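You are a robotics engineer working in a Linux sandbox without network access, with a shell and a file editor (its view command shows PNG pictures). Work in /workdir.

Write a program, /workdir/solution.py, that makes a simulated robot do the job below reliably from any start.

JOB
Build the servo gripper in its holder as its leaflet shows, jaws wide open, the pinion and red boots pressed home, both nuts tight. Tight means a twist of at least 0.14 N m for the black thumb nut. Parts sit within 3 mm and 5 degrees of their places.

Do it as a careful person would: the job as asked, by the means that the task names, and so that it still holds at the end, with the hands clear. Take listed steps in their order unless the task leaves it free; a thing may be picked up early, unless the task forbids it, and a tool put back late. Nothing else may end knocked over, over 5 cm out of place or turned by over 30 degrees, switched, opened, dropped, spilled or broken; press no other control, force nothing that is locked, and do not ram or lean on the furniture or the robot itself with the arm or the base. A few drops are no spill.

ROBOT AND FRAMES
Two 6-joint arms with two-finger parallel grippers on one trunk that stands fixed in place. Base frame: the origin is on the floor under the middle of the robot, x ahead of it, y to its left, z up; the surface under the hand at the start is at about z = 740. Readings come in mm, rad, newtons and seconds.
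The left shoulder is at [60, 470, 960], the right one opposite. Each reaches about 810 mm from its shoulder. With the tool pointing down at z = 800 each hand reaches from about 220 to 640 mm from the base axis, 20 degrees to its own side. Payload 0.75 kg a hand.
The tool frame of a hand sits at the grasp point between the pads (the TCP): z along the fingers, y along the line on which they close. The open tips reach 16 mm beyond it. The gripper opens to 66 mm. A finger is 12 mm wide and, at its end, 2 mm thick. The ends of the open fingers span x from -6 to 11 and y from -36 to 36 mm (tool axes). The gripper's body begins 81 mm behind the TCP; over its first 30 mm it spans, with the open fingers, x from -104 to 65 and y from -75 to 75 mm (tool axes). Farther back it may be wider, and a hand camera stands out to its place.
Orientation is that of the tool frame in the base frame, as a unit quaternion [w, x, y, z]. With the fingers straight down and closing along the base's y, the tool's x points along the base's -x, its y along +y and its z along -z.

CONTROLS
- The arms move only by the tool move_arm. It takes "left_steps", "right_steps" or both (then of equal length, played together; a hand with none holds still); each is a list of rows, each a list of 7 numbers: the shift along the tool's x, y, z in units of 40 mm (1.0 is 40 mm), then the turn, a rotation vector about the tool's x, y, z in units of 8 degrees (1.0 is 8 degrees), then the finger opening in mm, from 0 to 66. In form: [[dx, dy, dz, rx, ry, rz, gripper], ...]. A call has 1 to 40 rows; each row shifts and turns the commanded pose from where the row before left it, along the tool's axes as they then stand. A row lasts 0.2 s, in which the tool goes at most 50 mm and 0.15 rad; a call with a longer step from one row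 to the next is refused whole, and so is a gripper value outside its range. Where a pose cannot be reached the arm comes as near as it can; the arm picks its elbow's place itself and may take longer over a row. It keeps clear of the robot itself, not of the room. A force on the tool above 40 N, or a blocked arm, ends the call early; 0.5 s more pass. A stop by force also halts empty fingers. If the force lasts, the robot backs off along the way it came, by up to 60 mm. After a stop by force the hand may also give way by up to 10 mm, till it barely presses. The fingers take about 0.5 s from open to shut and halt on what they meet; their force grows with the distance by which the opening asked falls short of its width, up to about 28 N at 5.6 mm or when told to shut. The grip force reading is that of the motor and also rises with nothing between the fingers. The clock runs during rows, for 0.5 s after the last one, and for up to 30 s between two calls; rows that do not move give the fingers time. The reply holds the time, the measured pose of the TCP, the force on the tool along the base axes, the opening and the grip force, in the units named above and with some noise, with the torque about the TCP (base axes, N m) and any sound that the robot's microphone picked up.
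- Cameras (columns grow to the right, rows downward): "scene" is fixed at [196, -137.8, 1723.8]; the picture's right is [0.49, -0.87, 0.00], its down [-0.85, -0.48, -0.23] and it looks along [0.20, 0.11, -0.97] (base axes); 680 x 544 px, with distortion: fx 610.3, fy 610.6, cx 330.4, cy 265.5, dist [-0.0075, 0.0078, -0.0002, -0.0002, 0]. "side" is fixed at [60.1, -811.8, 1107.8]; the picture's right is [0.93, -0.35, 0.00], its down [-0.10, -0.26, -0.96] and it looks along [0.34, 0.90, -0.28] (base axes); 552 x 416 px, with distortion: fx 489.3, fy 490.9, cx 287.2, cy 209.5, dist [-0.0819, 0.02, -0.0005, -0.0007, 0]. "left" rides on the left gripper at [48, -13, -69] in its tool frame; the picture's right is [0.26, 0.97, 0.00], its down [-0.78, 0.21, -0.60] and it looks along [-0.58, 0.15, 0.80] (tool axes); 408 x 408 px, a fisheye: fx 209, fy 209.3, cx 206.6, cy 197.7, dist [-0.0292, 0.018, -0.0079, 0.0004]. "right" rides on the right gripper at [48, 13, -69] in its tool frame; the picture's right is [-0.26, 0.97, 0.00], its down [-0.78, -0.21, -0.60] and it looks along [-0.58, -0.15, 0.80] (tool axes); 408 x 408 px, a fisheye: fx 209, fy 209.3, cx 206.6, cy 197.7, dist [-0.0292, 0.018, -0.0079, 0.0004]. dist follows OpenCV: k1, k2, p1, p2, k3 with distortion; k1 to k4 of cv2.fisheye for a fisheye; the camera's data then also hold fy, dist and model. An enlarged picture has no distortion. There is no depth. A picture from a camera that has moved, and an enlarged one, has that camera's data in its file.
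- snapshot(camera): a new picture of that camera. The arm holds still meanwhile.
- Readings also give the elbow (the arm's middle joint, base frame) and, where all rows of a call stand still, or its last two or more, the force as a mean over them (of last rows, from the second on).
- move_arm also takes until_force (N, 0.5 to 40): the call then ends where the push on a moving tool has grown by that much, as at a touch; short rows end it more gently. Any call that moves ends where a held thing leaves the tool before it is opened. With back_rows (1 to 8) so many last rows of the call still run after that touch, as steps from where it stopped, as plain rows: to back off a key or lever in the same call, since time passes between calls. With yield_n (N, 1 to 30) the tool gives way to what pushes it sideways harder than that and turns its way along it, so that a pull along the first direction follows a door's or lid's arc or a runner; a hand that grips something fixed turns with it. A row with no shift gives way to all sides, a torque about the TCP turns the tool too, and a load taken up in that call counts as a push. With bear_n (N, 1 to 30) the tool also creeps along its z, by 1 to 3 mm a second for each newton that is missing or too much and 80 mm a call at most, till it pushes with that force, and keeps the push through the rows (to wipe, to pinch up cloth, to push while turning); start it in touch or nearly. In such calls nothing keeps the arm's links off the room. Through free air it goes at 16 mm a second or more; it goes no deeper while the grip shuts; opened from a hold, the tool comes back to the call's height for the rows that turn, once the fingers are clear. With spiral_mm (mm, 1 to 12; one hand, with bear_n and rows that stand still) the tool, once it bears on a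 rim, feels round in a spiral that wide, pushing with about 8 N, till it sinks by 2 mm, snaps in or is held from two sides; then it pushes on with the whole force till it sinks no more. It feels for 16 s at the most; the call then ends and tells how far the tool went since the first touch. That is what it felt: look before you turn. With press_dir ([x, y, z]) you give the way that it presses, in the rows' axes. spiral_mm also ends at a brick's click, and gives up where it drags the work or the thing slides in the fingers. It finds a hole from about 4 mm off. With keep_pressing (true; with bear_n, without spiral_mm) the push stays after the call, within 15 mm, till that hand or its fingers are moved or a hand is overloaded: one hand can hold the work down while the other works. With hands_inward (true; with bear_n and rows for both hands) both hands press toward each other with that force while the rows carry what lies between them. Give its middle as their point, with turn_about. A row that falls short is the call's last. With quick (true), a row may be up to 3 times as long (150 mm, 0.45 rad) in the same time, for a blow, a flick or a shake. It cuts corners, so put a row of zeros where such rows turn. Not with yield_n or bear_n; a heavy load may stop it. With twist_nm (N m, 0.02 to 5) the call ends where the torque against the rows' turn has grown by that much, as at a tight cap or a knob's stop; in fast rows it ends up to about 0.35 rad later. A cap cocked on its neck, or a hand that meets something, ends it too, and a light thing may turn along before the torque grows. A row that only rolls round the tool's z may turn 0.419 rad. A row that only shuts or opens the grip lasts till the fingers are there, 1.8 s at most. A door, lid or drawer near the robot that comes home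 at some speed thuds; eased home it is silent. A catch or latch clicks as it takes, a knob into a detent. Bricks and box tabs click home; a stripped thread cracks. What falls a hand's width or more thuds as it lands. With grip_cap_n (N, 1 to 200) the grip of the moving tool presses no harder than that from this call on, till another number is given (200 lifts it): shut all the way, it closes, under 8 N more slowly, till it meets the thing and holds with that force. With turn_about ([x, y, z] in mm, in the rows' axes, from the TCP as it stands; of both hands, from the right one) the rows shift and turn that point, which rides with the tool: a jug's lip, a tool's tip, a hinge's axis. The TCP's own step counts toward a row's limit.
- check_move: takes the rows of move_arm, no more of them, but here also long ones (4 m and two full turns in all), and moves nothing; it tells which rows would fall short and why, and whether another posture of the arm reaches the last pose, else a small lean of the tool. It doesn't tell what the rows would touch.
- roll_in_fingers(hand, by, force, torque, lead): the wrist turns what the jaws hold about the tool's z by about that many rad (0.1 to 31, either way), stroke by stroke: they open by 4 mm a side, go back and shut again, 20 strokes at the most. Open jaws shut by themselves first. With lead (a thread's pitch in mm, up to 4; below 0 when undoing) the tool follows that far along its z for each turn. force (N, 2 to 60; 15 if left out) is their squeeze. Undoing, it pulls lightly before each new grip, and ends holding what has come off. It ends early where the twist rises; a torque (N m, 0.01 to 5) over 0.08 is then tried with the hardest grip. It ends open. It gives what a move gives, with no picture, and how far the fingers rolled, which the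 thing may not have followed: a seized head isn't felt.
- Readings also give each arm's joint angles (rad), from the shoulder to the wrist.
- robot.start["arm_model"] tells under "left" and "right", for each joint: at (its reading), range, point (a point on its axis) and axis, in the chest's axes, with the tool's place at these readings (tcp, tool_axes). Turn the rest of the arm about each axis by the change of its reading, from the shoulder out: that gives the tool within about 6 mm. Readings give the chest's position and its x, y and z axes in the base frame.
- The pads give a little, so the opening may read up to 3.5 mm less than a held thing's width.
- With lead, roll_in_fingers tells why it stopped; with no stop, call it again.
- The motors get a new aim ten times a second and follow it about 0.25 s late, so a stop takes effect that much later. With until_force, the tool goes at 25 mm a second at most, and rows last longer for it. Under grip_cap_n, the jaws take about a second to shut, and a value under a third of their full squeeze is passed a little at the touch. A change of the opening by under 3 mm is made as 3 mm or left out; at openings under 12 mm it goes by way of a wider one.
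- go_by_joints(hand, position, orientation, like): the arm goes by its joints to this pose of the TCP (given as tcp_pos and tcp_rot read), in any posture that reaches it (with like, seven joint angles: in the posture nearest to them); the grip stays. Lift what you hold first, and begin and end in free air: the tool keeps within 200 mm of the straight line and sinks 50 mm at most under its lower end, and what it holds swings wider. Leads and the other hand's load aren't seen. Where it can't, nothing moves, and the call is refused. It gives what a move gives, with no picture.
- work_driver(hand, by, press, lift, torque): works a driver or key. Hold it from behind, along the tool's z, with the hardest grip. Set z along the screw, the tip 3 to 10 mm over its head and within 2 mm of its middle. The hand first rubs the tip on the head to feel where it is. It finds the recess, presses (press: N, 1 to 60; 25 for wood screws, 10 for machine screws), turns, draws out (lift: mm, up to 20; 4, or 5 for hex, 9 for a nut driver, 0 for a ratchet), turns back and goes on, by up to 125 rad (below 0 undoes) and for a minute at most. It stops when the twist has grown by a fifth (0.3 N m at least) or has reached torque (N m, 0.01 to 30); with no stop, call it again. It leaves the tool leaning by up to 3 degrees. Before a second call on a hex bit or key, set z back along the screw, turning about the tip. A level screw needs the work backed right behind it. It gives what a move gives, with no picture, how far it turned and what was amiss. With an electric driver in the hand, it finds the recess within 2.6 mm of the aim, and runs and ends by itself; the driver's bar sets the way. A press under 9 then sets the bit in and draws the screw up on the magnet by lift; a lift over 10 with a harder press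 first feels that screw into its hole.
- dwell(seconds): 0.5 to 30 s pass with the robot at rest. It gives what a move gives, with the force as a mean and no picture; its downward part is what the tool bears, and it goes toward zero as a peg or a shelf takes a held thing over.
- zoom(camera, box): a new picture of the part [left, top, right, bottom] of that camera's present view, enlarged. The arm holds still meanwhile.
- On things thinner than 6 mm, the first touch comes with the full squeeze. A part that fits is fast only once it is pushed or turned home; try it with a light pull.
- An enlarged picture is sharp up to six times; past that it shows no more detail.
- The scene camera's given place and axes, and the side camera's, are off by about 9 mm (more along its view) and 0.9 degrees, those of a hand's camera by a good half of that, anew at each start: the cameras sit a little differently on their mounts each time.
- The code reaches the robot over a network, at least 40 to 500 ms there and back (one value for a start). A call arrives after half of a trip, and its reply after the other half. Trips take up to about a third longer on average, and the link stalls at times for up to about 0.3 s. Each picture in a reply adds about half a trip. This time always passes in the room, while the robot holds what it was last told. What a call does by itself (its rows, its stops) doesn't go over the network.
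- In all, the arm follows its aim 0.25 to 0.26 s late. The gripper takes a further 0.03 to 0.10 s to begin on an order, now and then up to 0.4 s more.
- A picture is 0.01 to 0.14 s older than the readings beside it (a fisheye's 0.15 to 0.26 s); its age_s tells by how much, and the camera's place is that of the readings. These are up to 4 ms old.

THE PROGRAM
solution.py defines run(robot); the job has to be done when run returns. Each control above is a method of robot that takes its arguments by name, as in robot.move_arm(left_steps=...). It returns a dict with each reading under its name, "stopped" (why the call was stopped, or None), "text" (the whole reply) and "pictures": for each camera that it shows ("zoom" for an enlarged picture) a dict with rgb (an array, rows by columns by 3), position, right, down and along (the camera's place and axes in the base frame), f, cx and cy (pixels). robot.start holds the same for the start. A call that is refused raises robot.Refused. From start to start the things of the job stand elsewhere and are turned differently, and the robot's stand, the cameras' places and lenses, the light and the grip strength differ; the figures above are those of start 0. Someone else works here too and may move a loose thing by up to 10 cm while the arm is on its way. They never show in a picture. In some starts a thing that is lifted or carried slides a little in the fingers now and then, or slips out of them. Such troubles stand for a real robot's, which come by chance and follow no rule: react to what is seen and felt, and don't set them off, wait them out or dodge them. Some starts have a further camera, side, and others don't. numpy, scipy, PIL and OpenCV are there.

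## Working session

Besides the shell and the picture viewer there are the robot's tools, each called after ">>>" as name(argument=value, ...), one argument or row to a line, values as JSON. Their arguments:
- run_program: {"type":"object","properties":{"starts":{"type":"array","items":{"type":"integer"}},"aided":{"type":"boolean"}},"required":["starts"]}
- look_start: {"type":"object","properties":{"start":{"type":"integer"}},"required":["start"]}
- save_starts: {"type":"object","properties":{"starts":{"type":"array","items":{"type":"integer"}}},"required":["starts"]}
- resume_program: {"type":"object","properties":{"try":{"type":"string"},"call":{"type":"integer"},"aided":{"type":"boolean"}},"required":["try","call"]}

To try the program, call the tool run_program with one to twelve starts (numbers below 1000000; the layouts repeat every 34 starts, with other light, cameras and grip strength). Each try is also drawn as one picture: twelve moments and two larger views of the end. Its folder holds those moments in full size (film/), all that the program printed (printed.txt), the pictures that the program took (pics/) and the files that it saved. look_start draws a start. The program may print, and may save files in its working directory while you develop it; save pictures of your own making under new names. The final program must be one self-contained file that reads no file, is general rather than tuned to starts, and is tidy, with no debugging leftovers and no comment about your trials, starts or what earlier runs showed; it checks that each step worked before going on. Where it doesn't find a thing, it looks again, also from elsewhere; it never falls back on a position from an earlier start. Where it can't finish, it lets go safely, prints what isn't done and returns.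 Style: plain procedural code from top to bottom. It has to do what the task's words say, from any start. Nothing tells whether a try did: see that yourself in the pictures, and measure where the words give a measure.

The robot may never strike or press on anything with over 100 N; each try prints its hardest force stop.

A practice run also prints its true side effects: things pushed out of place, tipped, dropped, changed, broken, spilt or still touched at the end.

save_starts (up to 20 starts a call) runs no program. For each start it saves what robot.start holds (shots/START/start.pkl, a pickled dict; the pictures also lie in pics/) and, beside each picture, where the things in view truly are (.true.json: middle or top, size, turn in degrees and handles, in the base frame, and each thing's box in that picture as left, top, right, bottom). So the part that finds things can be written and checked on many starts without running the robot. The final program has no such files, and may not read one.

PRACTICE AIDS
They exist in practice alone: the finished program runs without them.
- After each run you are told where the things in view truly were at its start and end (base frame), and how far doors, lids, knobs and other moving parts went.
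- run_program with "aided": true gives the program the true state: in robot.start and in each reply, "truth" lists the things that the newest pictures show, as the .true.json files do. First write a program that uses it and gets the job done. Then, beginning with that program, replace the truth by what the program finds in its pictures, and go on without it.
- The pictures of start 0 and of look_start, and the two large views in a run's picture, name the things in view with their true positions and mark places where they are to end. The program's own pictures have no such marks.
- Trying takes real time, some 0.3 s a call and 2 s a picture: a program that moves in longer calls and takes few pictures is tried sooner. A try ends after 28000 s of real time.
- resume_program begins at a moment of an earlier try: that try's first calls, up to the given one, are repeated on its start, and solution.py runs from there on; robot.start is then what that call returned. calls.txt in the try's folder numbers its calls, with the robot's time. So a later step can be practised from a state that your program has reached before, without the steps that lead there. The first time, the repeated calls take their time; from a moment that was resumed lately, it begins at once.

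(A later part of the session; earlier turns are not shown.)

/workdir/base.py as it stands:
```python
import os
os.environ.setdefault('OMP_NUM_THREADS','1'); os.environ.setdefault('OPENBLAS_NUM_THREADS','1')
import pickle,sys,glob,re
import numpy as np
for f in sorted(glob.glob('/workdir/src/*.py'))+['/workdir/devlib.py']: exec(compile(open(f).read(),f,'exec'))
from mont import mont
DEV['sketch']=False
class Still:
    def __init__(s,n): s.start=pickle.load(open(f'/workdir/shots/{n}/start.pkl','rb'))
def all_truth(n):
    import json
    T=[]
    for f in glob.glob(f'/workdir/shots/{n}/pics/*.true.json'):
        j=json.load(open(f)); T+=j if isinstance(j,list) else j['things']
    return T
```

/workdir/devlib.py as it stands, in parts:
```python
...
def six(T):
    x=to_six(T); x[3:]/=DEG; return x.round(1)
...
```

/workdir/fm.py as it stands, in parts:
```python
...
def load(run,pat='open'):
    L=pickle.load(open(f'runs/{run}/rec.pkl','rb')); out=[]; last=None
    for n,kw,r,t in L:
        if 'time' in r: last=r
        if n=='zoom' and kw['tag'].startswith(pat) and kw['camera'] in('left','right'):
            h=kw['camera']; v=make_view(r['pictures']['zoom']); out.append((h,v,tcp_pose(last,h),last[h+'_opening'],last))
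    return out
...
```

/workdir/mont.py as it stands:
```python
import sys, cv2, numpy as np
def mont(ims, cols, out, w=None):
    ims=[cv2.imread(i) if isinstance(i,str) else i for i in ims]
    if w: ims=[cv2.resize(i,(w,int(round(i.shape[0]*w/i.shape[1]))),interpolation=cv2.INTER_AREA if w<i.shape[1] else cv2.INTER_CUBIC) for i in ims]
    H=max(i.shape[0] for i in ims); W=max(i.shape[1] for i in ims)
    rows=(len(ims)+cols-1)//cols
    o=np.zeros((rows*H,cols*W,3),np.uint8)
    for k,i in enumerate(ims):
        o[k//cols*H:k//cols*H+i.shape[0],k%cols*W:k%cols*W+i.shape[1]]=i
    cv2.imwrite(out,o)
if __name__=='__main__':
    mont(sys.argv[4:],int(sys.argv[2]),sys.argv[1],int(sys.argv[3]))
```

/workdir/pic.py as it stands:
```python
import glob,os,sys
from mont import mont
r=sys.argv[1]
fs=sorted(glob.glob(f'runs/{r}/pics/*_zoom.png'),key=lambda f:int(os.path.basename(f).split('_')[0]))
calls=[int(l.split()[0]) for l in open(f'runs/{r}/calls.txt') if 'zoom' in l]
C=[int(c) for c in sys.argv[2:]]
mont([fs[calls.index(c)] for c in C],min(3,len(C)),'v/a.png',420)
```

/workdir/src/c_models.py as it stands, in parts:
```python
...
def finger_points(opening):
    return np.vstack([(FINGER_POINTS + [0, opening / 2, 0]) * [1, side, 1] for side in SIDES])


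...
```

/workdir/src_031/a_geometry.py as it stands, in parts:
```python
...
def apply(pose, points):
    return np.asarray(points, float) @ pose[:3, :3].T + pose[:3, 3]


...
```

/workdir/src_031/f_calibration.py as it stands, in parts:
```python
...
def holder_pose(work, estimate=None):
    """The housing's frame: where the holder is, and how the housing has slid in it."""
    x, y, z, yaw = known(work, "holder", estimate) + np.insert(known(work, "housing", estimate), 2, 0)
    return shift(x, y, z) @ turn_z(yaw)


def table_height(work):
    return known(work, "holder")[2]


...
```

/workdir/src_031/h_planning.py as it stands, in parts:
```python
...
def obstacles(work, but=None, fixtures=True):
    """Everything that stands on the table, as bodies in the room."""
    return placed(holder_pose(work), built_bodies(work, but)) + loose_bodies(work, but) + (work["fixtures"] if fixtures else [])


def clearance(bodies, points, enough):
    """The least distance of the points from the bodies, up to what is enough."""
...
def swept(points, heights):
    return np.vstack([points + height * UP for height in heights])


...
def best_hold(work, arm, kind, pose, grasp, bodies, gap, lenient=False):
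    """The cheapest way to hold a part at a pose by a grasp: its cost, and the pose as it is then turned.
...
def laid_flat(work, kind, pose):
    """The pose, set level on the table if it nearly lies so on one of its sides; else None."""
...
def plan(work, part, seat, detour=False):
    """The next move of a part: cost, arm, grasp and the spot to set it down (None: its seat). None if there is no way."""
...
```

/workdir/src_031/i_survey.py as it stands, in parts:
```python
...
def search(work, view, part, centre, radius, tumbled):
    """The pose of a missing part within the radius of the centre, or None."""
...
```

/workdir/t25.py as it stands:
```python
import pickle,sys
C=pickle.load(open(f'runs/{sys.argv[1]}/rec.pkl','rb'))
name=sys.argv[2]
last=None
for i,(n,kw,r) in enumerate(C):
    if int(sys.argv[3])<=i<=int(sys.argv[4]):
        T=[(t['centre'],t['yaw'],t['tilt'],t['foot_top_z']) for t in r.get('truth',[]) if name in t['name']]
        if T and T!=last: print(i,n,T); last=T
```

```bash
cd /workdir; cat > t64.py <<'E'
import os,glob
src=os.environ.get('SRC','src')
import base
from base import *
if src!='src':
    for f in sorted(glob.glob(f'/workdir/{src}/*.py')): exec(compile(open(f).read(),f,'exec'))
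work=pickle.load(open('runs/031_start3/state_500.pkl','rb'))
part=[p for p in work['parts'] if p['kind']=='rack' and p['state']=='loose'][0]
print(six(part['pose']),part['pose'].round(2))
part['pose']=laid_flat(work,'rack',part['pose'])
c,arm,g,spot=plan(work,part,holder_pose(work)@STEPS[4][1])
arm=work['arms'][arm['hand']]
for gap in (6,5,3.5,2.5):
    T=part['pose']@g['pose']
    f=swept(apply(T,finger_points(g['width']+2*gap)),(0,5,11,25))
    print(gap,best_hold(work,arm,'rack',part['pose'],g,obstacles(work,but=part),gap,True)[0],f[:,2].min()-table_height(work),clearance([(SHAPES['rack'],part['pose'])],f,5),T[:3,1].round(2))
E
SRC=src_031 python3 t64.py; python3 t64.py
```

```text
[414.4  15.8 750.2  81.8 -37.6  -4.5] [[  0.82  -0.33  -0.46 414.37]
 [ -0.43   0.17  -0.89  15.77]
 [  0.37   0.93  -0.   750.17]
 [  0.     0.     0.     1.  ]]
0 0 plan rack part 0.0 seat 0.2 direct inf best 9.7 right build at [0. 0. 41.] z [-0. -0.91 -0.42] x [-0. 0.42 -0.91] (1, array([310.3, 52.7, 740.7, 0. , 0. , -150. ]))
6 2.0036978631796787 2.3567886675658656 1.9147025601048977 [ 0.82 -0.43  0.37]
5 30.27472940300601 2.728179343920033 0.9147025601048506 [ 0.82 -0.43  0.37]
3.5 30.27472940300601 3.28526535845117 -0.5852974398951085 [ 0.82 -0.43  0.37]
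2.5 30.27472940300601 3.6566560348052235 -0.8484173221763376 [ 0.82 -0.43  0.37]
[414.4  15.8 750.2  81.8 -37.6  -4.5] [[  0.82  -0.33  -0.46 414.37]
 [ -0.43   0.17  -0.89  15.77]
 [  0.37   0.93  -0.   750.17]
 [  0.     0.     0.     1.  ]]
0 0 plan rack part 0.0 seat 0.2 direct inf best 9.7 right build at [0. 0. 41.] z [-0. -0.91 -0.42] x [-0. 0.42 -0.91] (1, array([310.3, 52.7, 740.7, 0. , 0. , -150. ]))
6 2.0036978631796787 2.3196495999304716 1.9147025601048977 [ 0.82 -0.43  0.37]
5 30.27472940300601 2.691040276284525 0.9147025601048506 [ 0.82 -0.43  0.37]
3.5 30.27472940300601 3.248126290815776 -0.5852974398951085 [ 0.82 -0.43  0.37]
2.5 30.27472940300601 3.6195169671698295 -0.8484173221763376 [ 0.82 -0.43  0.37]
```

```bash
cd /workdir; cat > t65.py <<'E'
from base import *
import time
for kind,G in GRASPS.items():
    t0=time.time(); own=[(SHAPES[kind],np.eye(4))]; out={}
    for g in G:
        c=[clearance(own,apply(g['pose'],finger_points(g['width']+2*gap)),2) for gap in(1,6)]
        key=(g['use'],g['width'].__round__() if g['use']!='askew' else 0,tuple(apply(g['pose'],TIP).round(-1)[:2]))
        o=out.setdefault(key,[0,0,0,[]]); o[0]+=1; o[1]+=c[1]>1.2; o[2]+=c[1]>1.2 and c[0]>-.3
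        if c[1]>1.2 and c[0]<=-.3: o[3].append((round(c[0],1),g['pose'][:3,2].round(1).tolist()))
    print(kind,len(G),'%.1fs'%(time.time()-t0))
    for k,o in out.items():
        if o[1]!=o[2] or o[1]==0: print('   ',k,o[:3],o[3][:3])
E
python3 t65.py 2>&1 | sed 's/np.float64//g'
```

```text
servo 520 0.1s
plate 752 0.1s
    ('build', 49, ((0.0), (0.0))) [58, np.int64(0), np.int64(0)] []
    ('build', 49, ((10.0), (0.0))) [58, np.int64(0), np.int64(0)] []
    ('move', 4, ((40.0), (-40.0))) [2, np.int64(0), np.int64(0)] []
    ('move', 4, ((40.0), (-30.0))) [70, np.int64(34), np.int64(30)] [((-2.5), [1.0, 0.2, -0.0]), ((-2.9), [0.9, 0.3, -0.0]), ((-3.3), [0.9, 0.3, -0.0])]
    ('move', 4, ((40.0), (30.0))) [70, np.int64(34), np.int64(30)] [((-3.3), [0.9, -0.5, 0.0]), ((-3.3), [0.9, -0.3, 0.0]), ((-2.9), [0.9, -0.3, 0.0])]
    ('move', 4, ((40.0), (40.0))) [2, np.int64(0), np.int64(0)] []
pinion 246 0.0s
rack 1016 0.1s
    ('move', 16, ((0.0), (0.0))) [144, np.int64(90), np.int64(89)] [((-1.6), [1.0, 0.0, 0.0])]
    ('move', 9, ((-20.0), (20.0))) [38, np.int64(37), np.int64(36)] [((-0.8), [0.0, 0.0, -1.0])]
cover 520 0.1s
nut 174 0.0s
boot 684 0.1s
```

```bash
cd /workdir; awk '$1>=76 && $1<=152' runs/031_start8/log.txt | grep -v "refine\|SURVEY\|later\|fixtures" | cut -c1-230 | head -70
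```

```text
76 162 SLIPPED servo 0.0 [([409.0, -133.0, 750.0], 89.0, 90, [740.0, 760.0])]
81 170 candidates servo [('0.52', array([410., -133.])), ('0.15', array([424., -119.])), ('0.00', array([328., -17.])), ('0.00', array([432., -215.]))]
82 170 examine servo True [('1.71', array([390.7, -133.6, 752.5, 70.3, 68.3, 68.1])), ('1.41', array([390.2, -130.3, 767.6, 81.6, 85.7, 40.6])), ('1.39', array([390.2, -130.3, 767.7, -93.1, 88.5, -70.7]))]
86 185 cross servo 2 [('3.27', array([391.1, -132.6, 747.7, 69.4, 67.7, 68.5])), ('2.71', array([391.1, -132.6, 747.7, -68. , 69.9, -70.7])), ('2.28', array([426.4, -134.3, 747.8, -71.3, -68.9, 67.3]))] [([409.0, -133.0, 750.0], 8
86 185 plan servo part 0.0 seat 2.3 direct inf best 19.1 right move at [-0. -2. 11.] z [-0. -0.98 0.17] x [-0. -0.17 -0.98] (2, array([339.5, 26.8, 748.2, 29.6, 110.4, 110.4]))
88 195 part servo True [-0.4 -0.1 0. 0. 0. -0.1]
90 199 sink 14 [0.2 0.3 -0.8] [1. 1. 5.]
91 201 sink 5 [0.4 0.5 0.9] [0. -0. 4.]
92 202 sink 0 [1. 0.7 1. ] [-2. -2. 3.]
93 202 part servo True [-0.3 0. 0. 0. 0. -0.3]
94 204 gripped 38.8 40 [([410.0, -133.0, 750.0], 89.0, 90, [740.0, 760.0])]
94 204 slip [-0.6 0.1 -1.1 -0. -0.4 0.5]
96 206 in hand found 0.69 n 162 [-0.7 0.1 -0.1 -0.4 1.3 0.1]
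99 213 in hand found 0.67 n 162 [0. 0. -0. -0.1 0.2 -0. ]
100 215 sink 14 [-2. -1.1 -1.8] [1. 2. 3.]
101 217 sink 4 [2.4 0.3 1.3] [-3. -5. 3.]
102 218 sink -2.5 [0.2 -1.1 -3.2] [-5. -10. 8.]
104 222 opened [0.2 0.5 0.1] [0. -1. -1.]
107 225 part servo True [0.4 1.9 0. 0. 0. -0.2]
112 232 part servo True [0.2 -0.5 0. 0. 0. -0.2]
112 232 plan servo part 0.0 seat 2.3 direct inf best 10.9 left build at [0. 0. 34.] z [-0. -0.82 -0.57] x [-0. 0.57 -0.82] (1, array([290., 150., 738., 0., 0., -30.]))
113 241 TRAVEL SHORT None (array([2.17, -3.68, 12.36]), array([-0.02, -0.02, -0. ]))
114 241 part servo True [-0.1 -0.5 0. 0. 0. 0.4]
116 245 sink 14 [0.9 0.3 0.1] [-0. -0. 4.]
117 247 sink 5 [0.2 -0.1 -0. ] [1. -1. 4.]
118 248 sink 0 [0.8 -0.3 -0.6] [0. 0. 5.]
119 248 part servo True [0. 0.1 0. 0. 0. -0. ]
120 251 gripped 38.8 40 [([345.0, 47.0, 750.0], 151.0, 90, [740.0, 760.0])]
120 251 slip [-0.3 -0.1 -0.3 -0.4 -0.4 -0. ]
122 253 in hand found 0.53 n 256 [0.9 -0.1 -0.4 0. -1.9 -0.7]
125 264 in hand found 0.56 n 255 [-0.3 -0. 0.5 0.1 1.7 0.1]
126 266 sink 14 [0.2 0.8 -0. ] [-2. 1. 4.]
127 268 sink 4 [0.8 -1.3 0.6] [-5. 2. 4.]
128 269 sink -2.5 [-1.4 0.8 -2.6] [-3. 2. 8.]
130 272 opened [-0. 0. 0.] [7. -4. -6.]
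133 275 part servo True [1.1 -1.2 0. 0. 0. 0.3]
138 283 part servo True [0. 0.5 0. 0. 0. -0.3]
138 283 plan servo part 0.0 seat 2.4 direct 2.4 best 2.4 left build at [0. 0. 32.] z [0. 0.34 -0.94] x [-0. 0.94 0.34] None
140 292 part servo True [-0.6 0.3 0. 0. 0. 0.1]
142 296 sink 14 [-0.2 -0.4 0.6] [0. -0. 2.]
143 298 sink 5 [0.1 -0.2 0.1] [1. -1. 4.]
144 299 sink 0 [0.3 0.7 -0.4] [1. -2. 3.]
145 299 part servo True [0.2 -0.2 0. 0. 0. -0.1]
146 301 gripped 38.8 40 [([285.0, 150.0, 761.0], -30.0, 0, [740.0, 783.0])]
146 301 slip [0. 0.5 0. -0.2 -0.3 -0.3]
148 303 in hand found 0.79 n 165 [0.1 -0.1 -0. -0.3 0.1 -0.1]
149 307 TEXT heard: thud / stopped in row 5 (left hand): the held thing left the tool; the commanded pose is now the measured one
149 307 SLIPPED servo 0.0 [([321.0, 284.0, 143.0], -44.0, 165, [119.0, 168.0])]
150 308 TEXT heard: thud
```

```bash
cd /workdir; python3 t25.py 031_start8 servo 146 160; python3 - <<'E'
import pickle,numpy as np
C=pickle.load(open('/workdir/runs/031_start8/rec.pkl','rb'))
for i in (147,149,150):
    n,kw,r=C[i]; print(i,n,{k:(np.round(v,2).tolist() if 'steps' in k else v) for k,v in kw.items()} if i!=149 else np.round(kw['left_steps'],2)[:7], r['left_tcp_pos'],r['left_opening'],r['time'],r['stopped'])
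E
ls runs/031_start8/pics | head -3; grep -h "held thing left" runs/0[23]*/log.txt | wc -l;  grep "held thing left" runs/0[23]*/log.txt | cut -c1-120 | head -70
```

```text
146 move_arm [([285.0, 150.0, 761.0], -30.0, 0, [740.0, 783.0])]
147 move_arm [([286.0, 151.0, 788.0], -29.0, 1, [766.0, 809.0])]
148 zoom [([286.0, 151.0, 788.0], -29.0, 1, [766.0, 810.0])]
149 move_arm [([321.0, 284.0, 143.0], -44.0, 165, [119.0, 168.0])]
150 move_arm [([367.0, 62.0, 10.0], 92.0, 90, [0.0, 20.0])]
147 move_arm {'left_steps': [[0.05, 0.13, -0.43, -0.2, -0.13, -0.07, 0.0], [0.04, -0.01, -0.12, 0.0, -0.0, 0.0, 0.0], [0.04, -0.01, -0.12, 0.0, -0.0, 0.0, 0.0], [0.04, -0.01, -0.12, 0.0, -0.0, 0.0, 0.0], [0.04, -0.01, -0.12, 0.0, -0.0, 0.0, 0.0], [0.02, -0.0, -0.06, 0.0, -0.0, 0.0, 0.0]]} [282.6, 153.1, 811.0] 38.8 303.3 None
149 move_arm [[ 0.07 -0.01 -0.21 -0.01 -0.01  0.    0.  ]
 [ 0.13 -0.03 -0.38  0.   -0.01  0.01  0.  ]
 [ 0.13 -0.03 -0.38  0.   -0.01  0.01  0.  ]
 [ 0.13 -0.03 -0.38  0.   -0.01  0.01  0.  ]
 [ 0.07 -0.01 -0.19  0.   -0.    0.01  0.  ]] [281.2, 151.7, 877.3] 0.0 306.8 stopped in row 5 (left hand): the held thing left the tool; the commanded pose is now the measured one
150 move_arm {'left_steps': [[0.0, 0.0, 0.0, 0.0, 0.0, 0.0, 0.0], [0.0, 0.0, 0.0, 0.0, 0.0, 0.0, 0.0]]} [281.2, 151.8, 877.3] 0.0 308.1 None
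000_left.json
000_left.png
000_right.json
11
runs/022_start3/log.txt:391 491 TEXT stopped in row 2 (left hand): the held thing left the tool; the commanded pose is n
runs/025_start3/log.txt:61 93 TEXT stopped in row 5 (left hand): the held thing left the tool; the commanded pose is now
runs/025_start9/log.txt:336 478 TEXT stopped in row 7 (right hand): the held thing left the tool; the commanded pose is 
runs/026_start14/log.txt:753 1057 TEXT stopped in row 1 (left hand): the held thing left the tool; the commanded pose is
runs/026_start3/log.txt:82 114 TEXT stopped in row 2 (left hand): the held thing left the tool; the commanded pose is no
runs/028_start14/log.txt:279 337 TEXT stopped in row 6 (left hand): the held thing left the tool; the commanded pose is 
runs/028_start14/log.txt:776 1174 TEXT stopped in row 2 (right hand): the held thing left the tool; the commanded pose i
runs/029_start6/log.txt:365 586 TEXT stopped in row 6 (left hand): the held thing left the tool; the commanded pose is n
runs/031_start1/log.txt:163 283 TEXT stopped in row 5 (left hand): the held thing left the tool; the commanded pose is n
runs/031_start17/log.txt:792 1296 TEXT stopped in row 6 (right hand): the held thing left the tool; the commanded pose i
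runs/031_start8/log.txt:149 307 TEXT heard: thud / stopped in row 5 (left hand): the held thing left the tool; the comma
```

View /workdir/shots/8/pics/000_scene.png

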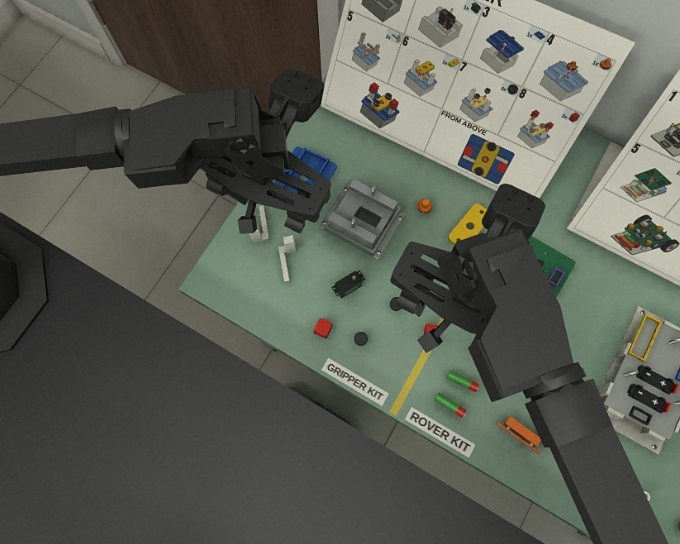

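```bash
cd /workdir; cat > t66.py <<'E'
import pickle,glob,re,numpy as np
for f in sorted(glob.glob('runs/0[2-9]*/log.txt')):
    L=open(f).read().split('\n')
    for k,l in enumerate(L):
        if 'held thing left' in l:
            n=int(l.split()[0]); C=pickle.load(open(f.replace('log.txt','rec.pkl'),'rb'))
            off=n-[i for i,c in enumerate(C) if 'held thing left' in (c[2].get('stopped') or '') and True][0] if C[0][2]['time']>.5 else 0
            i=n-off; hand='left' if 'left hand' in l else 'right'
            g=[x for x in L[:k] if ' gripped ' in x][-1]; kind=[x for x in L[:k] if ' plan ' in x][-1].split()[3]
            nm={'nut':'thumb nut'}.get(kind,kind)
            tr=lambda r:[(t['centre'],t['tilt']) for t in r.get('truth',[]) if nm in t['name']]
            p0=np.array(C[i-1][2].get(hand+'_tcp_pos') or C[i-2][2].get(hand+'_tcp_pos')); p1=np.array(C[i][2][hand+'_tcp_pos'])
            print(f[5:-8],n,kind,'since grip: calls',n-int(g.split()[0]),'s',int(l.split()[1])-int(g.split()[1]),'tcp',p0.round(),p1.round(),'rows',len(C[i][1][hand+'_steps']),re.search('row \d+',l)[0],tr(C[i][2]),tr(C[min(i+4,len(C)-1)][2]))
E
python3 t66.py 2>&1 | cut -c1-330
```

```text
/workdir/t66.py:13: SyntaxWarning: invalid escape sequence '\d'
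  print(f[5:-8],n,kind,'since grip: calls',n-int(g.split()[0]),'s',int(l.split()[1])-int(g.split()[1]),'tcp',p0.round(),p1.round(),'rows',len(C[i][1][hand+'_steps']),re.search('row \d+',l)[0],tr(C[i][2]),tr(C[min(i+4,len(C)-1)][2]))
022_start3 391 nut since grip: calls 41 s 54 tcp [561. 112. 832.] [560. 109. 832.] rows 2 row 2 [([304.0, 151.0, 748.0], 0), ([578.0, 95.0, 820.0], 8)] [([304.0, 151.0, 748.0], 0), ([597.0, 94.0, 815.0], 27)]
025_start3 61 servo since grip: calls 1 s 2 tcp [376.  83. 787.] [376.  81. 812.] rows 6 row 5 [([373.0, 76.0, 761.0], 0)] [([373.0, 76.0, 761.0], 0)]
025_start9 336 cover since grip: calls 3 s 6 tcp [ 502. -239.  784.] [ 502. -239.  877.] rows 7 row 7 [([460.0, -186.0, 744.0], 180)] [([460.0, -186.0, 744.0], 180)]
026_start14 753 nut since grip: calls 132 s 247 tcp [442.  77. 830.] [442.  76. 830.] rows 2 row 1 [([452.0, 95.0, 814.0], 0), ([518.0, 95.0, 814.0], 0)] [([452.0, 95.0, 814.0], 0), ([518.0, 95.0, 814.0], 0)]
AttributeError: 'NoneType' object has no attribute 'rint'

The above exception was the direct cause of the following exception:

Traceback (most recent call last):
<unknown>:1: SyntaxWarning: invalid escape sequence '\d'
  File "/workdir/t66.py", line 13, in <module>
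    print(f[5:-8],n,kind,'since grip: calls',n-int(g.split()[0]),'s',int(l.split()[1])-int(g.split()[1]),'tcp',p0.round(),p1.round(),'rows',len(C[i][1][hand+'_steps']),re.search('row \d+',l)[0],tr(C[i][2]),tr(C[min(i+4,len(C)-1)][2]))
                                                                                                               ~~~~~~~~^^
TypeError: loop of ufunc does not support argument 0 of type NoneType which has no callable rint method
```

```bash
cd /workdir; sed -i "s/p0=np.array(C\[i-1\]\[2\].get(hand+'_tcp_pos') or C\[i-2\]\[2\].get(hand+'_tcp_pos'))/p0=np.array([c[2][hand+'_tcp_pos'] for c in C[:i] if c[2].get(hand+'_tcp_pos') is not None][-1])/; s/re.search('row/re.search(r'row/" t66.py; python3 t66.py 2>&1 | cut -c1-330 | tail -7
```

```text
026_start3 82 servo since grip: calls 22 s 20 tcp [531.  91. 821.] [532.  92. 813.] rows 2 row 2 [([535.0, 85.0, 769.0], 0)] [([535.0, 85.0, 769.0], 0)]
028_start14 279 cover since grip: calls 3 s 4 tcp [343. -28. 780.] [343. -27. 864.] rows 7 row 6 [([345.0, -35.0, 744.0], 0)] [([345.0, -35.0, 744.0], 0)]
028_start14 776 boot since grip: calls 10 s 14 tcp [288.  95. 751.] [287.  94. 742.] rows 2 row 2 [([486.0, 54.0, 831.0], 0), ([302.0, 98.0, 750.0], 90)] [([486.0, 54.0, 831.0], 0), ([302.0, 95.0, 874.0], 90)]
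029_start6 365 cover since grip: calls 3 s 5 tcp [356.  25. 785.] [357.  27. 873.] rows 6 row 6 [([337.0, 77.0, 744.0], 180)] [([337.0, 77.0, 744.0], 180)]
031_start1 163 plate since grip: calls 3 s 5 tcp [477. 130. 783.] [480. 131. 847.] rows 5 row 5 [([479.0, 125.0, 746.0], 0)] [([479.0, 125.0, 746.0], 0)]
031_start17 792 nut since grip: calls 1 s 2 tcp [449.  28. 837.] [449.  27. 860.] rows 6 row 6 [([518.0, 45.0, 820.0], 0), ([257.0, 45.0, 751.0], 90)] [([518.0, 45.0, 820.0], 0), ([255.0, 27.0, 751.0], 90)]
031_start8 149 servo since grip: calls 3 s 6 tcp [283. 153. 811.] [281. 152. 877.] rows 5 row 5 [([321.0, 284.0, 143.0], 165)] [([367.0, 62.0, 10.0], 90)]
```

```bash
cd /workdir; awk '$1>=525 && $1<=632' runs/031_start17/log.txt | grep -v "SURVEY\|later\|fixtures\| aim \|sink" | cut -c1-200 | head -90
```

```text
528 884 peck (0, 0) 3.5 [0.4 -0.5 1.8 -0.8 -0.6 -0.8] [-3. -3. 3.]
529 885 peck (0, 0) 6.0 [1. -1. -1.6 -0.9 -0.8 -0.6] [-9. -8. 3.]
530 891 peck (0, 0) None [0.4 -0.6 -1.9 -0.7 -0.6 -0.8] [2. 2. 7.]
532 891 in hand found 0.33 n 86 [0.1 -0. -0.4 0.6 -0.2 -0.4]
533 891 refine right found 0.50 n 243 surprise 0.9 [-0.2 -0.5 -0.1 -0.1 -0.1 0.2]
533 891 start thread [0. -52.5] [([518.0, 45.0, 820.0], 12.0, 0, [812.0, 828.0]), ([463.0, -31.0, 748.0], -25.0, 180, [740.0, 756.0])]
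534 895 started [-10. -16. 1.] [0.23 0.03 0.14] [([518.0, 45.0, 820.0], -40.0, 0, [812.0, 828.0]), ([463.0, -31.0, 748.0], -25.0, 180, [740.0, 756.0])]
536 897 opened [0.1 -0. -0. ] [8. 12. -1.]
540 900 refine right found 0.53 n 172 surprise 3.7 [0.6 0.1 0.1 -0.1 -0. -0.6]
541 900 built nut right found 0.44 n 104 [-0.6 0.2 6.4 0.2 0.1 0. ]
541 900 STEP nut [([518.0, 45.0, 820.0], -40.0, 0, [812.0, 828.0]), ([463.0, -31.0, 748.0], -25.0, 180, [740.0, 756.0])] [([485.0, 45.0, 778.0], -90.0, 0, [744.0, 813.0])]
541 900 CHECKPOINT done nut cpu 115
544 907 refine scene found 0.64 n 541 surprise 2.0 [-0. -0.1 0. -0.1 -0. -0.2]
545 907 refine scene found 0.42 n 84 surprise 2.1 [0.9 1.5 0.6 1.6 0.4 0. ]
545 907 part nut False [0.8 1.4 0.6 1.6 0.4 0. ]
545 907 plan nut part 0.0 seat 0.1 direct 0.8 best 0.8 right build at [0. 0. 10.] z [0.42 0. -0.91] x [-0.91 0. -0.42] None
546 915 TRAVEL SHORT None (array([4.35, 2.99, 14.78]), array([0.02, -0.02, -0. ]))
547 915 refine right found 0.30 n 99 surprise 2.8 [-0.2 0.9 0.7 5.4 -6.1 -0.1]
547 915 part nut False [-0.3 0.7 0.6 5.4 -6.1 -0.1]
548 915 refine right found 0.25 n 99 surprise 0.1 [-0. 0.4 -0.2 0.1 0.5 0.1]
548 915 part nut False [0. 0.3 -0.2 0.1 0.5 0.1]
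551 923 refine right found 0.30 n 95 surprise 0.3 [0.6 0.3 -0. -2. -1. -0.3]
551 923 part nut False [0.5 0.2 -0.1 -2. -1. -0.3]
556 932 settle [-0.9 -0.8 -0.6] [-2. -1. 2.]
557 932 refine right found 0.21 n 106 surprise 7.1 [-2. -1.5 2.3 4.7 0.2 0.6]
558 934 gripped 20.5 21.4 [([518.0, 45.0, 820.0], -40.0, 0, [812.0, 828.0]), ([464.0, -32.0, 749.0], -25.0, 177, [740.0, 757.0])]
558 934 slip [1.3 0.5 -0.2 0.1 0.6 -0.4]
560 936 in hand found 0.20 n 90 [-1.9 -0.2 -0.7 0.1 -0.5 -0.1]
561 936 in hand found 0.29 n 96 [1.1 -0.2 -4.4 -1. -7.9 0.5]
564 942 in hand found 0.27 n 92 [-0.6 0.2 0.9 0.8 -2.7 -0.2]
565 942 in hand found 0.31 n 92 [-0.6 0.2 0.8 0.8 -5. -0.2]
566 942 refine right found 0.54 n 456 surprise 3.3 [1.3 1.1 0.6 0.1 -0.1 0.1]
566 942 BUILD FAILED nut held [([518.0, 45.0, 820.0], -40.0, 0, [812.0, 828.0]), ([453.0, 49.0, 844.0], -6.0, 164, [833.0, 855.0])]
571 954 in hand found 0.26 n 88 [1.2 0.1 1. 0.8 -0.1 -0.2]
572 954 in hand found 0.32 n 90 [1.2 0.1 1.1 1.5 3.3 -0.3]
577 962 opened [-0.1 0. -0.3] [-3. -5. -1.]
580 965 refine right found 0.28 n 94 surprise 5.5 [1.7 2.8 -2.4 -0.1 0.1 -0. ]
580 965 part nut True [1.5 3.2 0. 0. 0. -0. ]
584 972 refine scene found 0.66 n 560 surprise 6.9 [0.6 0.2 -0.1 -0. 0. 0.3]
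585 972 refine scene found 0.48 n 94 surprise 6.5 [2.9 -2.6 -0.5 0.1 0. 0. ]
585 972 part nut True [2.8 -2.4 0. 0. 0. -0. ]
585 972 plan nut part 0.0 seat 0.1 direct 0.1 best 0.1 left build at [0. 0. 9.] z [0.17 0. -0.98] x [-0.98 0. -0.17] None
586 980 TRAVEL SHORT None (array([3.2 , -5.38, 13.37]), array([-0.03, -0.01, 0.01]))
587 980 refine left found 0.28 n 94 surprise 8.5 [-2.8 0.4 -3.2 0.1 0.3 0. ]
587 980 part nut True [-2.7 -0.6 0. 0. 0. 0. ]
588 980 refine left found 0.23 n 94 surprise 3.4 [1.1 0.3 -1.6 0.1 0.1 -0. ]
588 980 part nut True [0.4 -0.1 0. 0. 0. -0. ]
593 986 refine left found 0.25 n 100 surprise 7.3 [-0.1 -0.2 -2.6 -0.1 0. 0. ]
593 986 part nut True [-1. -0.7 0. 0. 0. -0. ]
594 988 gripped 20.2 21.4 [([518.0, 45.0, 820.0], -40.0, 0, [812.0, 828.0]), ([341.0, 0.0, 748.0], -84.0, 179, [740.0, 756.0])]
594 988 slip [2.6 -0. -0.9 -0.4 0.3 -0.1]
596 990 in hand found 0.25 n 90 [-1.9 -0.7 0.3 1.4 1.2 -0.3]
597 990 in hand found 0.33 n 89 [-2. -0.6 0.7 0.9 0.8 -0.2]
600 996 in hand found 0.25 n 89 [0.1 -0.1 -0.4 0.4 -0.7 -0.1]
601 996 in hand found 0.34 n 82 [-2.1 -0.1 0.3 0. -9.5 -0. ]
602 996 refine left found 0.55 n 350 surprise 2.1 [0.7 0.6 1. 0.1 -0.2 0.2]
604 1000 in hand found 0.20 n 82 [-0. 0.1 -0. -0.3 -0.2 0. ]
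605 1000 in hand found 0.32 n 89 [2.3 -0. -1.2 -0.3 10.1 0. ]
606 1000 refine left found 0.51 n 300 surprise 0.5 [-0.2 -0.4 -0.3 -0.1 -0. 0.1]
609 1006 peck (0, 0) 3.5 [-0.5 -0.1 -3. -0.2 0.1 -0.1] [-7. 7. 3.]
610 1007 peck (0, 0) 6.0 [-0.5 -0.1 -3.1 -0.2 0.1 -0.1] [-8. 10. 3.]
611 1013 peck (0, 0) None [0.3 0.7 -3.2 -0.3 0.3 0.1] [-8. 11. 4.]
613 1013 in hand found 0.23 n 91 [-0.1 0.1 -0. -1.1 2.4 0.2]
614 1013 in hand found 0.31 n 90 [-0.3 0.3 0.6 -0. 2. 0. ]
615 1013 refine left found 0.55 n 325 surprise 0.8 [0.9 0.2 0.4 0.1 -0.1 0.3]
615 1013 start thread [0. -185.] [([518.0, 45.0, 820.0], -40.0, 0, [812.0, 828.0]), ([455.0, 46.0, 821.0], -70.0, 178, [812.0, 829.0])]
616 1021 started [-10. 10. 5.] [-0.17 -0.08 0.07] [([518.0, 45.0, 820.0], -40.0, 0, [812.0, 828.0]), ([448.0, 45.0, 821.0], 106.0, 179, [812.0, 829.0])]
618 1024 opened [2.6 -2.4 12.2] [-0. -0. -5.]
622 1027 refine left found 0.54 n 259 surprise 1.2 [0.4 0.9 -0. 0.1 -0. 0.2]
623 1027 built nut left found 0.09 n 94 [4.3 -2.2 -1.1 3.4 0.8 0. ]
625 1035 refine left found 0.60 n 430 surprise 0.2 [0.4 0.1 0.2 -0. -0. -0.1]
626 1035 built nut left found 0.14 n 108 [0.9 -1.3 10.7 2.6 0.4 -0. ]
628 1040 refine left found 0.64 n 389 surprise 0.6 [-0.2 -0.6 -0.7 -0.1 0.1 -0. ]
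629 1040 built nut left found 0.14 n 107 [-2.9 0.3 1. 0.9 1.1 -0. ]
629 1040 BUILD FAILED nut loose [([518.0, 45.0, 820.0], -40.0, 0, [812.0, 828.0]), ([408.0, 88.0, 748.0], 156.0, 180, [740.0, 756.0])]
632 1045 refine scene found 0.68 n 536 surprise 0.2 [0.1 0.1 0. -0. -0. 0. ]
632 1045 candidates nut [('0.78', array([408., 89.])), ('0.23', array([478., 89.]))]
```

```bash
cd /workdir; awk '$1>=494 && $1<=510' runs/031_start17/log.txt | grep "examine\|cross" | cut -c1-330;  grep "cross nut\|examine nut True" runs/031_start16/log.txt runs/031_start17/log.txt runs/031_start1/log.txt runs/031_start12/log.txt| grep cross | sed 's/array//g' | cut -c1-330; ls runs/031_start17/dbg | head -30; grep zoom runs/031_start17/calls.txt | awk '$1>495 && $1<510'
```

```text
500 837 examine nut True [('1.61', array([463. , -30.1, 741. , 0. , 0. , -0. ])), ('1.57', array([462.2, -32.1, 740.4, -10.4, 3.6, 0. ])), ('1.54', array([471. , -33.9, 757.5, -144.2, 36.4, 78.7]))]
504 849 cross nut 2 [('3.12', array([461.8, -30.6, 734.8, -0.3, -0.9, 0. ])), ('3.11', array([462.6, -31.7, 735.6, -10.9, 3. , 3.2])), ('2.74', array([462.9, -25.3, 752.2, 124.6, 95. , -35. ]))] [([603.0, -91.0, 748.0], -37.0, 0, [740.0, 756.0]), ([463.0, -31.0, 748.0], -25.0, 180, [740.0, 756.0])]
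runs/031_start16/log.txt:667 1156 cross nut 2 [('3.81', ([389.9, -50.8, 749.9, -86. , 58.6, 86. ])), ('2.27', ([393.7, -38.9, 755.4, 155.9, 27.3, -64.4])), ('2.20', ([384.4, -35.9, 750.7, 41.1, 88.3, -69. ]))] [([386.0, -42.0, 751.0], -158.0, 90, [738.0, 764.0]), ([559.0, 98.0, 748.0], -64.0, 0, [740.0, 756.0])]
runs/031_start16/log.txt:694 1209 cross nut 2 [('3.08', ([556.2, 54.4, 733.7, -0.2, -1.3, -1.2])), ('3.06', ([556.2, 54.2, 733.6, -0.5, -1.2, -0.1])), ('3.05', ([558.9, 56. , 752.7, 164.7, 59.2, -25.1]))] [([386.0, -42.0, 751.0], -158.0, 90, [738.0, 764.0]), ([556.0, 54.0, 748.0], -128.0, 180, [740.0, 756.0])]
runs/031_start16/log.txt:730 1277 cross nut 2 [('2.93', ([322.3, -8.3, 733.5, 2.1, 0.2, -0.1])), ('2.90', ([322.7, -8.2, 733.5, 2.5, -1.2, 3.4])), ('2.75', ([319.7, -11.7, 737.3, -7. , 21.2, 33.2]))] [([386.0, -42.0, 751.0], -158.0, 90, [738.0, 764.0]), ([322.0, -6.0, 748.0], -57.0, 180, [740.0, 756.0])]
runs/031_start16/log.txt:811 1400 cross nut 2 [('3.41', ([568.9, -44.4, 823.5, 116.5, 99.2, -26.8])), ('2.64', ([560.8, -53.7, 817.8, -25.8, 112.8, 26.7])), ('2.42', ([561.6, -48.6, 813.8, -0.4, 91. , -2.8]))] [([386.0, -42.0, 751.0], -158.0, 90, [738.0, 764.0]), ([567.0, -47.0, 818.0], -118.0, 148, [804.0, 833.0])]
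runs/031_start16/log.txt:1135 1922 cross nut 2 [('2.46', ([563.6, -42.7, 812.6, -19.1, 120.4, 11.7])), ('2.39', ([572.2, -38.1, 820.4, 154.4, 59.4, -28.5])), ('2.39', ([573.4, -41.2, 801.5, -12.1, -11.5, 7.1]))] [([502.0, -54.0, 820.0], 44.0, 0, [812.0, 828.0]), ([569.0, -38.0, 814.0], -116.0, 180, [806.0, 822.0])]
runs/031_start17/log.txt:504 849 cross nut 2 [('3.12', ([461.8, -30.6, 734.8, -0.3, -0.9, 0. ])), ('3.11', ([462.6, -31.7, 735.6, -10.9, 3. , 3.2])), ('2.74', ([462.9, -25.3, 752.2, 124.6, 95. , -35. ]))] [([603.0, -91.0, 748.0], -37.0, 0, [740.0, 756.0]), ([463.0, -31.0, 748.0], -25.0, 180, [740.0, 756.0])]
runs/031_start17/log.txt:637 1056 cross nut 2 [('3.33', ([406.7, 89.6, 736.4, -1.2, -1. , 0.3])), ('3.30', ([406.5, 90.7, 735.6, 4.1, -1.1, -0.1])), ('2.82', ([411.1, 89.1, 737.2, -36.7, 2.2, 161.4]))] [([518.0, 45.0, 820.0], -40.0, 0, [812.0, 828.0]), ([408.0, 88.0, 748.0], 156.0, 180, [740.0, 756.0])]
runs/031_start17/log.txt:768 1245 cross nut 2 [('2.47', ([449.4, 31.7, 821. , -95.2, 96. , 46.6])), ('2.45', ([457.5, 42.7, 808.9, 169.8, -3. , -58.2])), ('2.37', ([454.3, 45.9, 812.4, 54.5, 34.7, -108.5]))] [([519.0, 45.0, 820.0], -40.0, 0, [812.0, 828.0]), ([452.0, 36.0, 818.0], 62.0, 151, [804.0, 832.0])]
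runs/031_start17/log.txt:778 1269 cross nut 2 [('2.41', ([454.3, 45.3, 811.9, 54.7, 33.4, -107.6])), ('2.40', ([450.4, 30.8, 821.7, -95.5, 96.1, 47.7])), ('2.39', ([453.1, 53.8, 768.2, 154.5, 13.8, -85.1]))] [([519.0, 45.0, 820.0], -40.0, 0, [812.0, 828.0]), ([452.0, 36.0, 818.0], 62.0, 151, [804.0, 832.0])]
runs/031_start17/log.txt:804 1321 cross nut 2 [('3.75', ([261.5, 26.5, 751.3, -125.7, 12.3, 126.8])), ('3.17', ([261.5, 26.6, 751.2, -112.1, -18.6, 109.5])), ('2.35', ([251.2, 26.3, 754.5, -27.5, 151.4, 9. ]))] [([518.0, 45.0, 820.0], -40.0, 0, [812.0, 828.0]), ([255.0, 27.0, 751.0], -96.0, 90, [736.0, 766.0])]
runs/031_start1/log.txt:547 843 cross nut 2 [('3.06', ([446.6, -188.6, 756.6, 168.1, -56.6, -17.4])), ('2.62', ([442.6, -186.6, 736.6, 6.6, 20.4, 13.5])), ('2.60', ([446.6, -186.3, 735.4, 3. , -0.7, 0. ]))] [([292.0, -197.0, 748.0], -3.0, 0, [740.0, 756.0]), ([450.0, -187.0, 748.0], -20.0, 180, [740.0, 756.0])]
runs/031_start12/log.txt:95 160 cross nut 2 [('2.90', ([375.8, 6.4, 743.9, 37.4, 50.8, -84.7])), ('2.79', ([375.8, 5.7, 751.1, 54.1, 131.2, -36.6])), ('2.77', ([375.8, 5.5, 751.2, 83.2, 110.9, -23.2]))] [([379.0, 3.0, 750.0], 13.0, 53, [735.0, 766.0]), ([397.0, -43.0, 748.0], -88.0, 0, [740.0, 756.0])]
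runs/031_start12/log.txt:378 570 cross nut 2 [('3.57', ([360.5, -34.3, 738.3, -0.8, 0.3, 0. ])), ('3.56', ([360.5, -34.4, 738.4, -0.9, 0.4, -0.1])), ('2.68', ([358.9, -33.6, 738.5, 0.4, 8.2, -57.3]))] [([379.0, 3.0, 750.0], 13.0, 53, [735.0, 766.0]), ([363.0, -30.0, 748.0], -59.0, 0, [740.0, 756.0])]
0004_001_examine_holder_1.58.jpg
0005_002_refine.jpg
0007_003_refine.jpg
0008_004_refine.jpg
0010_005_refine.jpg
0012_006_refine.jpg
0014_007_refine.jpg
0016_008_refine.jpg
0018_009_refine.jpg
0021_010_refine.jpg
0022_011_refine.jpg
0024_012_refine.jpg
0026_013_refine.jpg
0028_014_refine.jpg
0030_015_refine.jpg
0032_016_refine.jpg
0035_017_refine.jpg
0036_018_examine_servo_1.40.jpg
0037_019_examine_plate_1.95.jpg
0038_020_examine_pinion_1.85.jpg
0039_021_examine_rack_1.77.jpg
0040_022_examine_rack_1.59.jpg
0041_023_examine_rack_0.65.jpg
0042_024_examine_rack_1.60.jpg
0043_025_examine_rack_0.66.jpg
0044_026_examine_rack_0.55.jpg
0045_027_examine_cover_2.11.jpg
0046_028_examine_nut_1.81.jpg
0047_029_examine_nut_1.88.jpg
0048_030_examine_nut_1.81.jpg
498 837.6 s zoom
499 838.1 s zoom
500 838.9 s zoom
502 844.8 s zoom
504 849.0 s zoom
506 857.7 s zoom
```

```bash
cd /workdir; python3 pic.py 031_start17 500 502 504; ls runs/031_start1*/dbg/cross_* runs/031_start[0-9]/dbg/cross_* | wc -l; cat src/d_vision.py
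```

```text
112
# ---------------------------------------------------------------------------
# Finding a known shape in a picture. A body is a pair (shape, pose).
# ---------------------------------------------------------------------------

def make_view(picture):
    """An enlarged picture with its lens and its colour gradients."""
    rgb = cv2.GaussianBlur(np.asarray(picture["rgb"], np.float32), (0, 0), 0.8)
    red, green, blue = np.moveaxis(rgb, 2, 0)
    tones = np.dstack([(red + green + blue) / 3, (red - green) * 0.9, (red + green - 2 * blue) * 0.5])
    level = cv2.GaussianBlur(tones[..., 0], (0, 0), 7)[..., None] + 25
    gradients = np.dstack([cv2.Sobel(tones, cv2.CV_32F, 1, 0), cv2.Sobel(tones, cv2.CV_32F, 0, 1)]) / (8 * level)
    grain = float(np.median(np.linalg.norm(gradients[::3, ::3], axis=2)))
    return {"rgb": rgb, "gradients": gradients, "faint": 0.003 + 1.5 * grain,
            "f": picture["f"], "centre": np.array([picture["cx"], picture["cy"]]),
            "size": np.array(rgb.shape[1::-1])}


def project(view, points):
    """Pixels of points that are given in the camera's frame."""
    return points[..., :2] / np.maximum(points[..., 2:], 1e-3) * view["f"] + view["centre"]


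def sample(image, pixels):
    pixels = np.asarray(pixels, np.float32)
    flat = pixels.reshape(-1, 2)
    padded = np.vstack([flat, np.zeros((-len(flat) % 256 + 256, 2), np.float32)]).reshape(-1, 256, 2)
    values = cv2.remap(image, padded, None, cv2.INTER_LINEAR, borderMode=cv2.BORDER_REPLICATE)
    return values.reshape(-1, *image.shape[2:])[:len(flat)].reshape(*pixels.shape[:-1], *image.shape[2:])


def in_picture(view, points, margin=3):
    pixels = project(view, points)
    return (points[:, 2] > 10) & np.all((pixels > margin) & (pixels < view["size"] - 1 - margin), axis=1)


def blocked(bodies, points, grow=-0.2):
    """Whether the bodies stand between the camera and each point (all in the camera's frame)."""
    result = np.zeros(len(points), bool)
    for shape, pose in bodies:
        planes, starts = shape["solids"]
        normals = planes[:, :3] @ pose[:3, :3].T
        at_camera = planes[:, 3] - normals @ pose[:3, 3] - grow
        rate = points @ normals.T
        rate[np.abs(rate) < 1e-9] = 1e-9
        crossing = -at_camera / rate
        enter = np.maximum.reduceat(np.where(rate < 0, crossing, 0), starts, axis=1)
        leave = np.minimum.reduceat(np.where(rate > 0, crossing, 1), starts, axis=1)
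        result |= np.any(np.maximum(enter, 0) < np.minimum(leave, 1), axis=1)
    return result


def seen_edges(view, bodies, screens=(), most=600):
    """Edge samples of the bodies that nothing hides, in the camera's frame."""
    edges = []
    for shape, pose in bodies:
        eye = inverse(pose)[:3, 3]
        own = [shape["edges"]]
        for x, y, radius, z0, z1 in shape["rounds"]:
            away = np.hypot(eye[0] - x, eye[1] - y)
            if away > 1.2 * radius:
                for side in (-1, 1):
                    a = np.arctan2(eye[1] - y, eye[0] - x) + side * np.arccos(radius / away)
                    foot = [x + radius * np.cos(a), y + radius * np.sin(a)]
                    own.append(segment([*foot, z0], [*foot, z1]))
        own = np.vstack(own)
        edges.append(np.hstack([apply(pose, own[:, :3]), own[:, 3:] @ pose[:3, :3].T]))
    edges = np.vstack(edges)
    edges = edges[in_picture(view, edges[:, :3])]
    edges = edges[np.linalg.norm(np.cross(unit(edges[:, :3]), edges[:, 3:]), axis=1) > 0.25]
    edges = edges[::1 + len(edges) // (3 * most)]
    edges = edges[~blocked(bodies, edges[:, :3])]
    edges = edges[~blocked(screens, edges[:, :3], grow=0.6)]
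    return edges[::1 + len(edges) // (2 * most)]


def edge_pixels(view, edges):
    """Where the edge samples lie in the picture, and their normals there."""
    pixels = project(view, edges[:, :3])
    along = unit(project(view, edges[:, :3] + 0.1 * edges[:, 3:]) - pixels)
    return pixels, along[:, ::-1] * [1, -1]


def edge_strength(view, pixels, normals):
    """Change of colour across the normals, and the part of it that runs the wrong way."""
    gradient = np.concatenate([sample(view["gradients"][..., :3], pixels),
                               sample(view["gradients"][..., 3:], pixels)], axis=-1)
    nx, ny = normals[..., :1], normals[..., 1:]
    across = np.linalg.norm(gradient[..., :3] * nx + gradient[..., 3:] * ny, axis=-1)
    along = np.linalg.norm(gradient[..., :3] * ny - gradient[..., 3:] * nx, axis=-1)
    return across, along


def match_edges(view, pixels, normals, reach):
    """For each sample the offset to the likeliest edge along its normal, and its merit."""
    offsets = np.arange(-24, 25) * max(0.5, reach / 20)
    offsets = offsets[np.abs(offsets) <= reach + 1]
    across, along = edge_strength(view, pixels[:, None] + offsets[:, None] * normals[:, None], normals[:, None])
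    clear = np.maximum(across - 1.3 * along, 0)
    merit = clear ** 2 / (clear ** 2 + view["faint"] ** 2) * (0.75 + 0.25 * clear / (clear + 8 * view["faint"]))
    merit[:, 1:-1] *= (across[:, 1:-1] >= across[:, :-2]) & (across[:, 1:-1] >= across[:, 2:])
    merit[:, [0, -1]] = 0
    best = np.clip(np.argmax(merit * np.exp(-(offsets / reach) ** 2), axis=1), 1, len(offsets) - 2)
    rows = np.arange(len(pixels))
    before, at, after = (across[rows, best + k] for k in (-1, 0, 1))
    fine = np.clip((before - after) / (2 * np.minimum(before - 2 * at + after, -1e-9)), -0.5, 0.5)
    return offsets[best] + fine * (offsets[1] - offsets[0]), merit[rows, best]


def pixel_slopes(view, points, normals, pivot):
    """How far samples move along their normals for small shifts and turns about the pivot."""
    depth = points[:, 2:]
    pull = np.hstack([normals, -np.sum(normals * points[:, :2], axis=1, keepdims=True) / depth]) * view["f"] / depth
    return np.hstack([pull @ pivot[:3, :3], np.cross(points - pivot[:3, 3], pull) @ pivot[:3, :3]])


def fit_edges(view, bodies, pivot, doubt, screens=(), start=None, reaches=(9, 6, 4, 3, 2, 2)):
    """Move the bodies as one, about the pivot, till their edges lie on the picture's.

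    All poses are in the camera's frame. doubt is the covariance of the given place, along the
    pivot's axes. Gives the motion, the share of edges found, and the information that they hold.
    """
    motion, trust = np.eye(4) if start is None else start, np.linalg.inv(doubt)
    result = {"motion": motion, "six": np.zeros(6), "found": 0.0, "count": 0, "information": np.zeros((6, 6))}
    for reach in reaches:
        edges = seen_edges(view, [(shape, motion @ pose) for shape, pose in bodies], screens)
        if len(edges) < 12:
            return dict(result, found=0.0)
        pixels, normals = edge_pixels(view, edges)
        offset, merit = match_edges(view, pixels, normals, reach)
        slopes = pixel_slopes(view, edges[:, :3], normals, motion @ pivot)
        so_far = to_six(inverse(pivot) @ motion @ pivot)
        worth = min(1.0, 40 / len(edges)) / max(0.5, reach / 5) ** 2
        step = np.zeros(6)
        for width in (1.2, 0.8, 0.6, 0.5):
            left_over = (offset - slopes @ step) / max(width * reach, 1.2)
            weight = worth * merit * np.maximum(1 - left_over ** 2, 0) ** 2
            information = slopes.T @ (slopes * weight[:, None])
            step = np.linalg.solve(information + trust, slopes.T @ (weight * offset) - trust @ so_far)
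        motion = motion @ pivot @ from_six(step) @ inverse(pivot)
        near = np.exp(-((offset - slopes @ step) / 1.3) ** 2)
        result = {"motion": motion, "six": to_six(inverse(pivot) @ motion @ pivot),
                  "found": float(np.mean(merit * near)), "count": len(edges), "information": information}
    return result


def direction_maps(view, coarse):
    """For eight edge directions, how well an edge near each pixel agrees (every coarse-th pixel)."""
    if ("maps", coarse) not in view:
        gx, gy = view["gradients"][..., :3], view["gradients"][..., 3:]
        xx, xy, yy = (gx * gx).sum(2), (gx * gy).sum(2), (gy * gy).sum(2)
        maps = []
        for a in np.arange(8) * np.pi / 8:
            across = xx * np.cos(a) ** 2 + xy * np.sin(2 * a) + yy * np.sin(a) ** 2
            clear = np.maximum(across - 4 * (xx + yy - across), 0).astype(np.float32)
            merit = cv2.dilate(clear / (clear + (2 * view["faint"]) ** 2), np.ones((coarse | 1, coarse | 1)))
            maps.append(cv2.GaussianBlur(merit, (0, 0), 0.6 * coarse)[::coarse, ::coarse])
        view["maps", coarse] = np.array(maps, np.float32)
    return view["maps", coarse]


def best_shift(view, pixels, normals, radius, coarse=3):
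    """The shift in the picture, within the radius, that puts the most samples on edges."""
    span = int(radius / coarse) + 1
    maps = np.pad(direction_maps(view, coarse), ((0, 0), (span, span + 1), (span, span + 1)))
    bins = np.round(np.arctan2(normals[:, 1], normals[:, 0]) * 8 / np.pi).astype(int) % 8
    score = np.zeros((2 * span + 1, 2 * span + 1), np.float32)
    for (column, row), which in zip(np.round(pixels / coarse).astype(int), bins):
        score += maps[which, row:row + 2 * span + 1, column:column + 2 * span + 1]
    steps = np.arange(-span, span + 1)
    score *= (1 - 0.12 * (steps[:, None] ** 2 + steps ** 2) / span ** 2) / len(pixels)
    row, column = np.unravel_index(np.argmax(score), score.shape)
    return np.array([steps[column], steps[row]]) * coarse, float(score[row, column])


def locate(view, bodies, pivot, doubt, screens=(), starts=None, radius=0.0, keep=3):
    """Like fit_edges, from several starting motions, each first slid by up to radius mm."""
    trials = []
    for start in starts or [np.eye(4)]:
        edges = seen_edges(view, [(shape, start @ pose) for shape, pose in bodies], screens, most=150)
        if len(edges) < 12:
            continue
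        middle = np.median(edges[:, :3], axis=0)
        moved, score = best_shift(view, *edge_pixels(view, edges), radius * view["f"] / middle[2])
        target = unit(middle + [*(moved * middle[2] / view["f"]), 0]) * np.linalg.norm(middle)
        trials.append((score, shift(target - middle) @ start))
    trials.sort(key=lambda trial: -trial[0])
    fits = [fit_edges(view, bodies, pivot, doubt, screens, start) for _, start in trials[:keep]]
    fits.append(fit_edges(view, bodies, pivot, doubt, screens, (starts or [None])[0]))
    return max(fits, key=lambda fit: fit["found"] * min(1.0, fit["count"] / 40))
```

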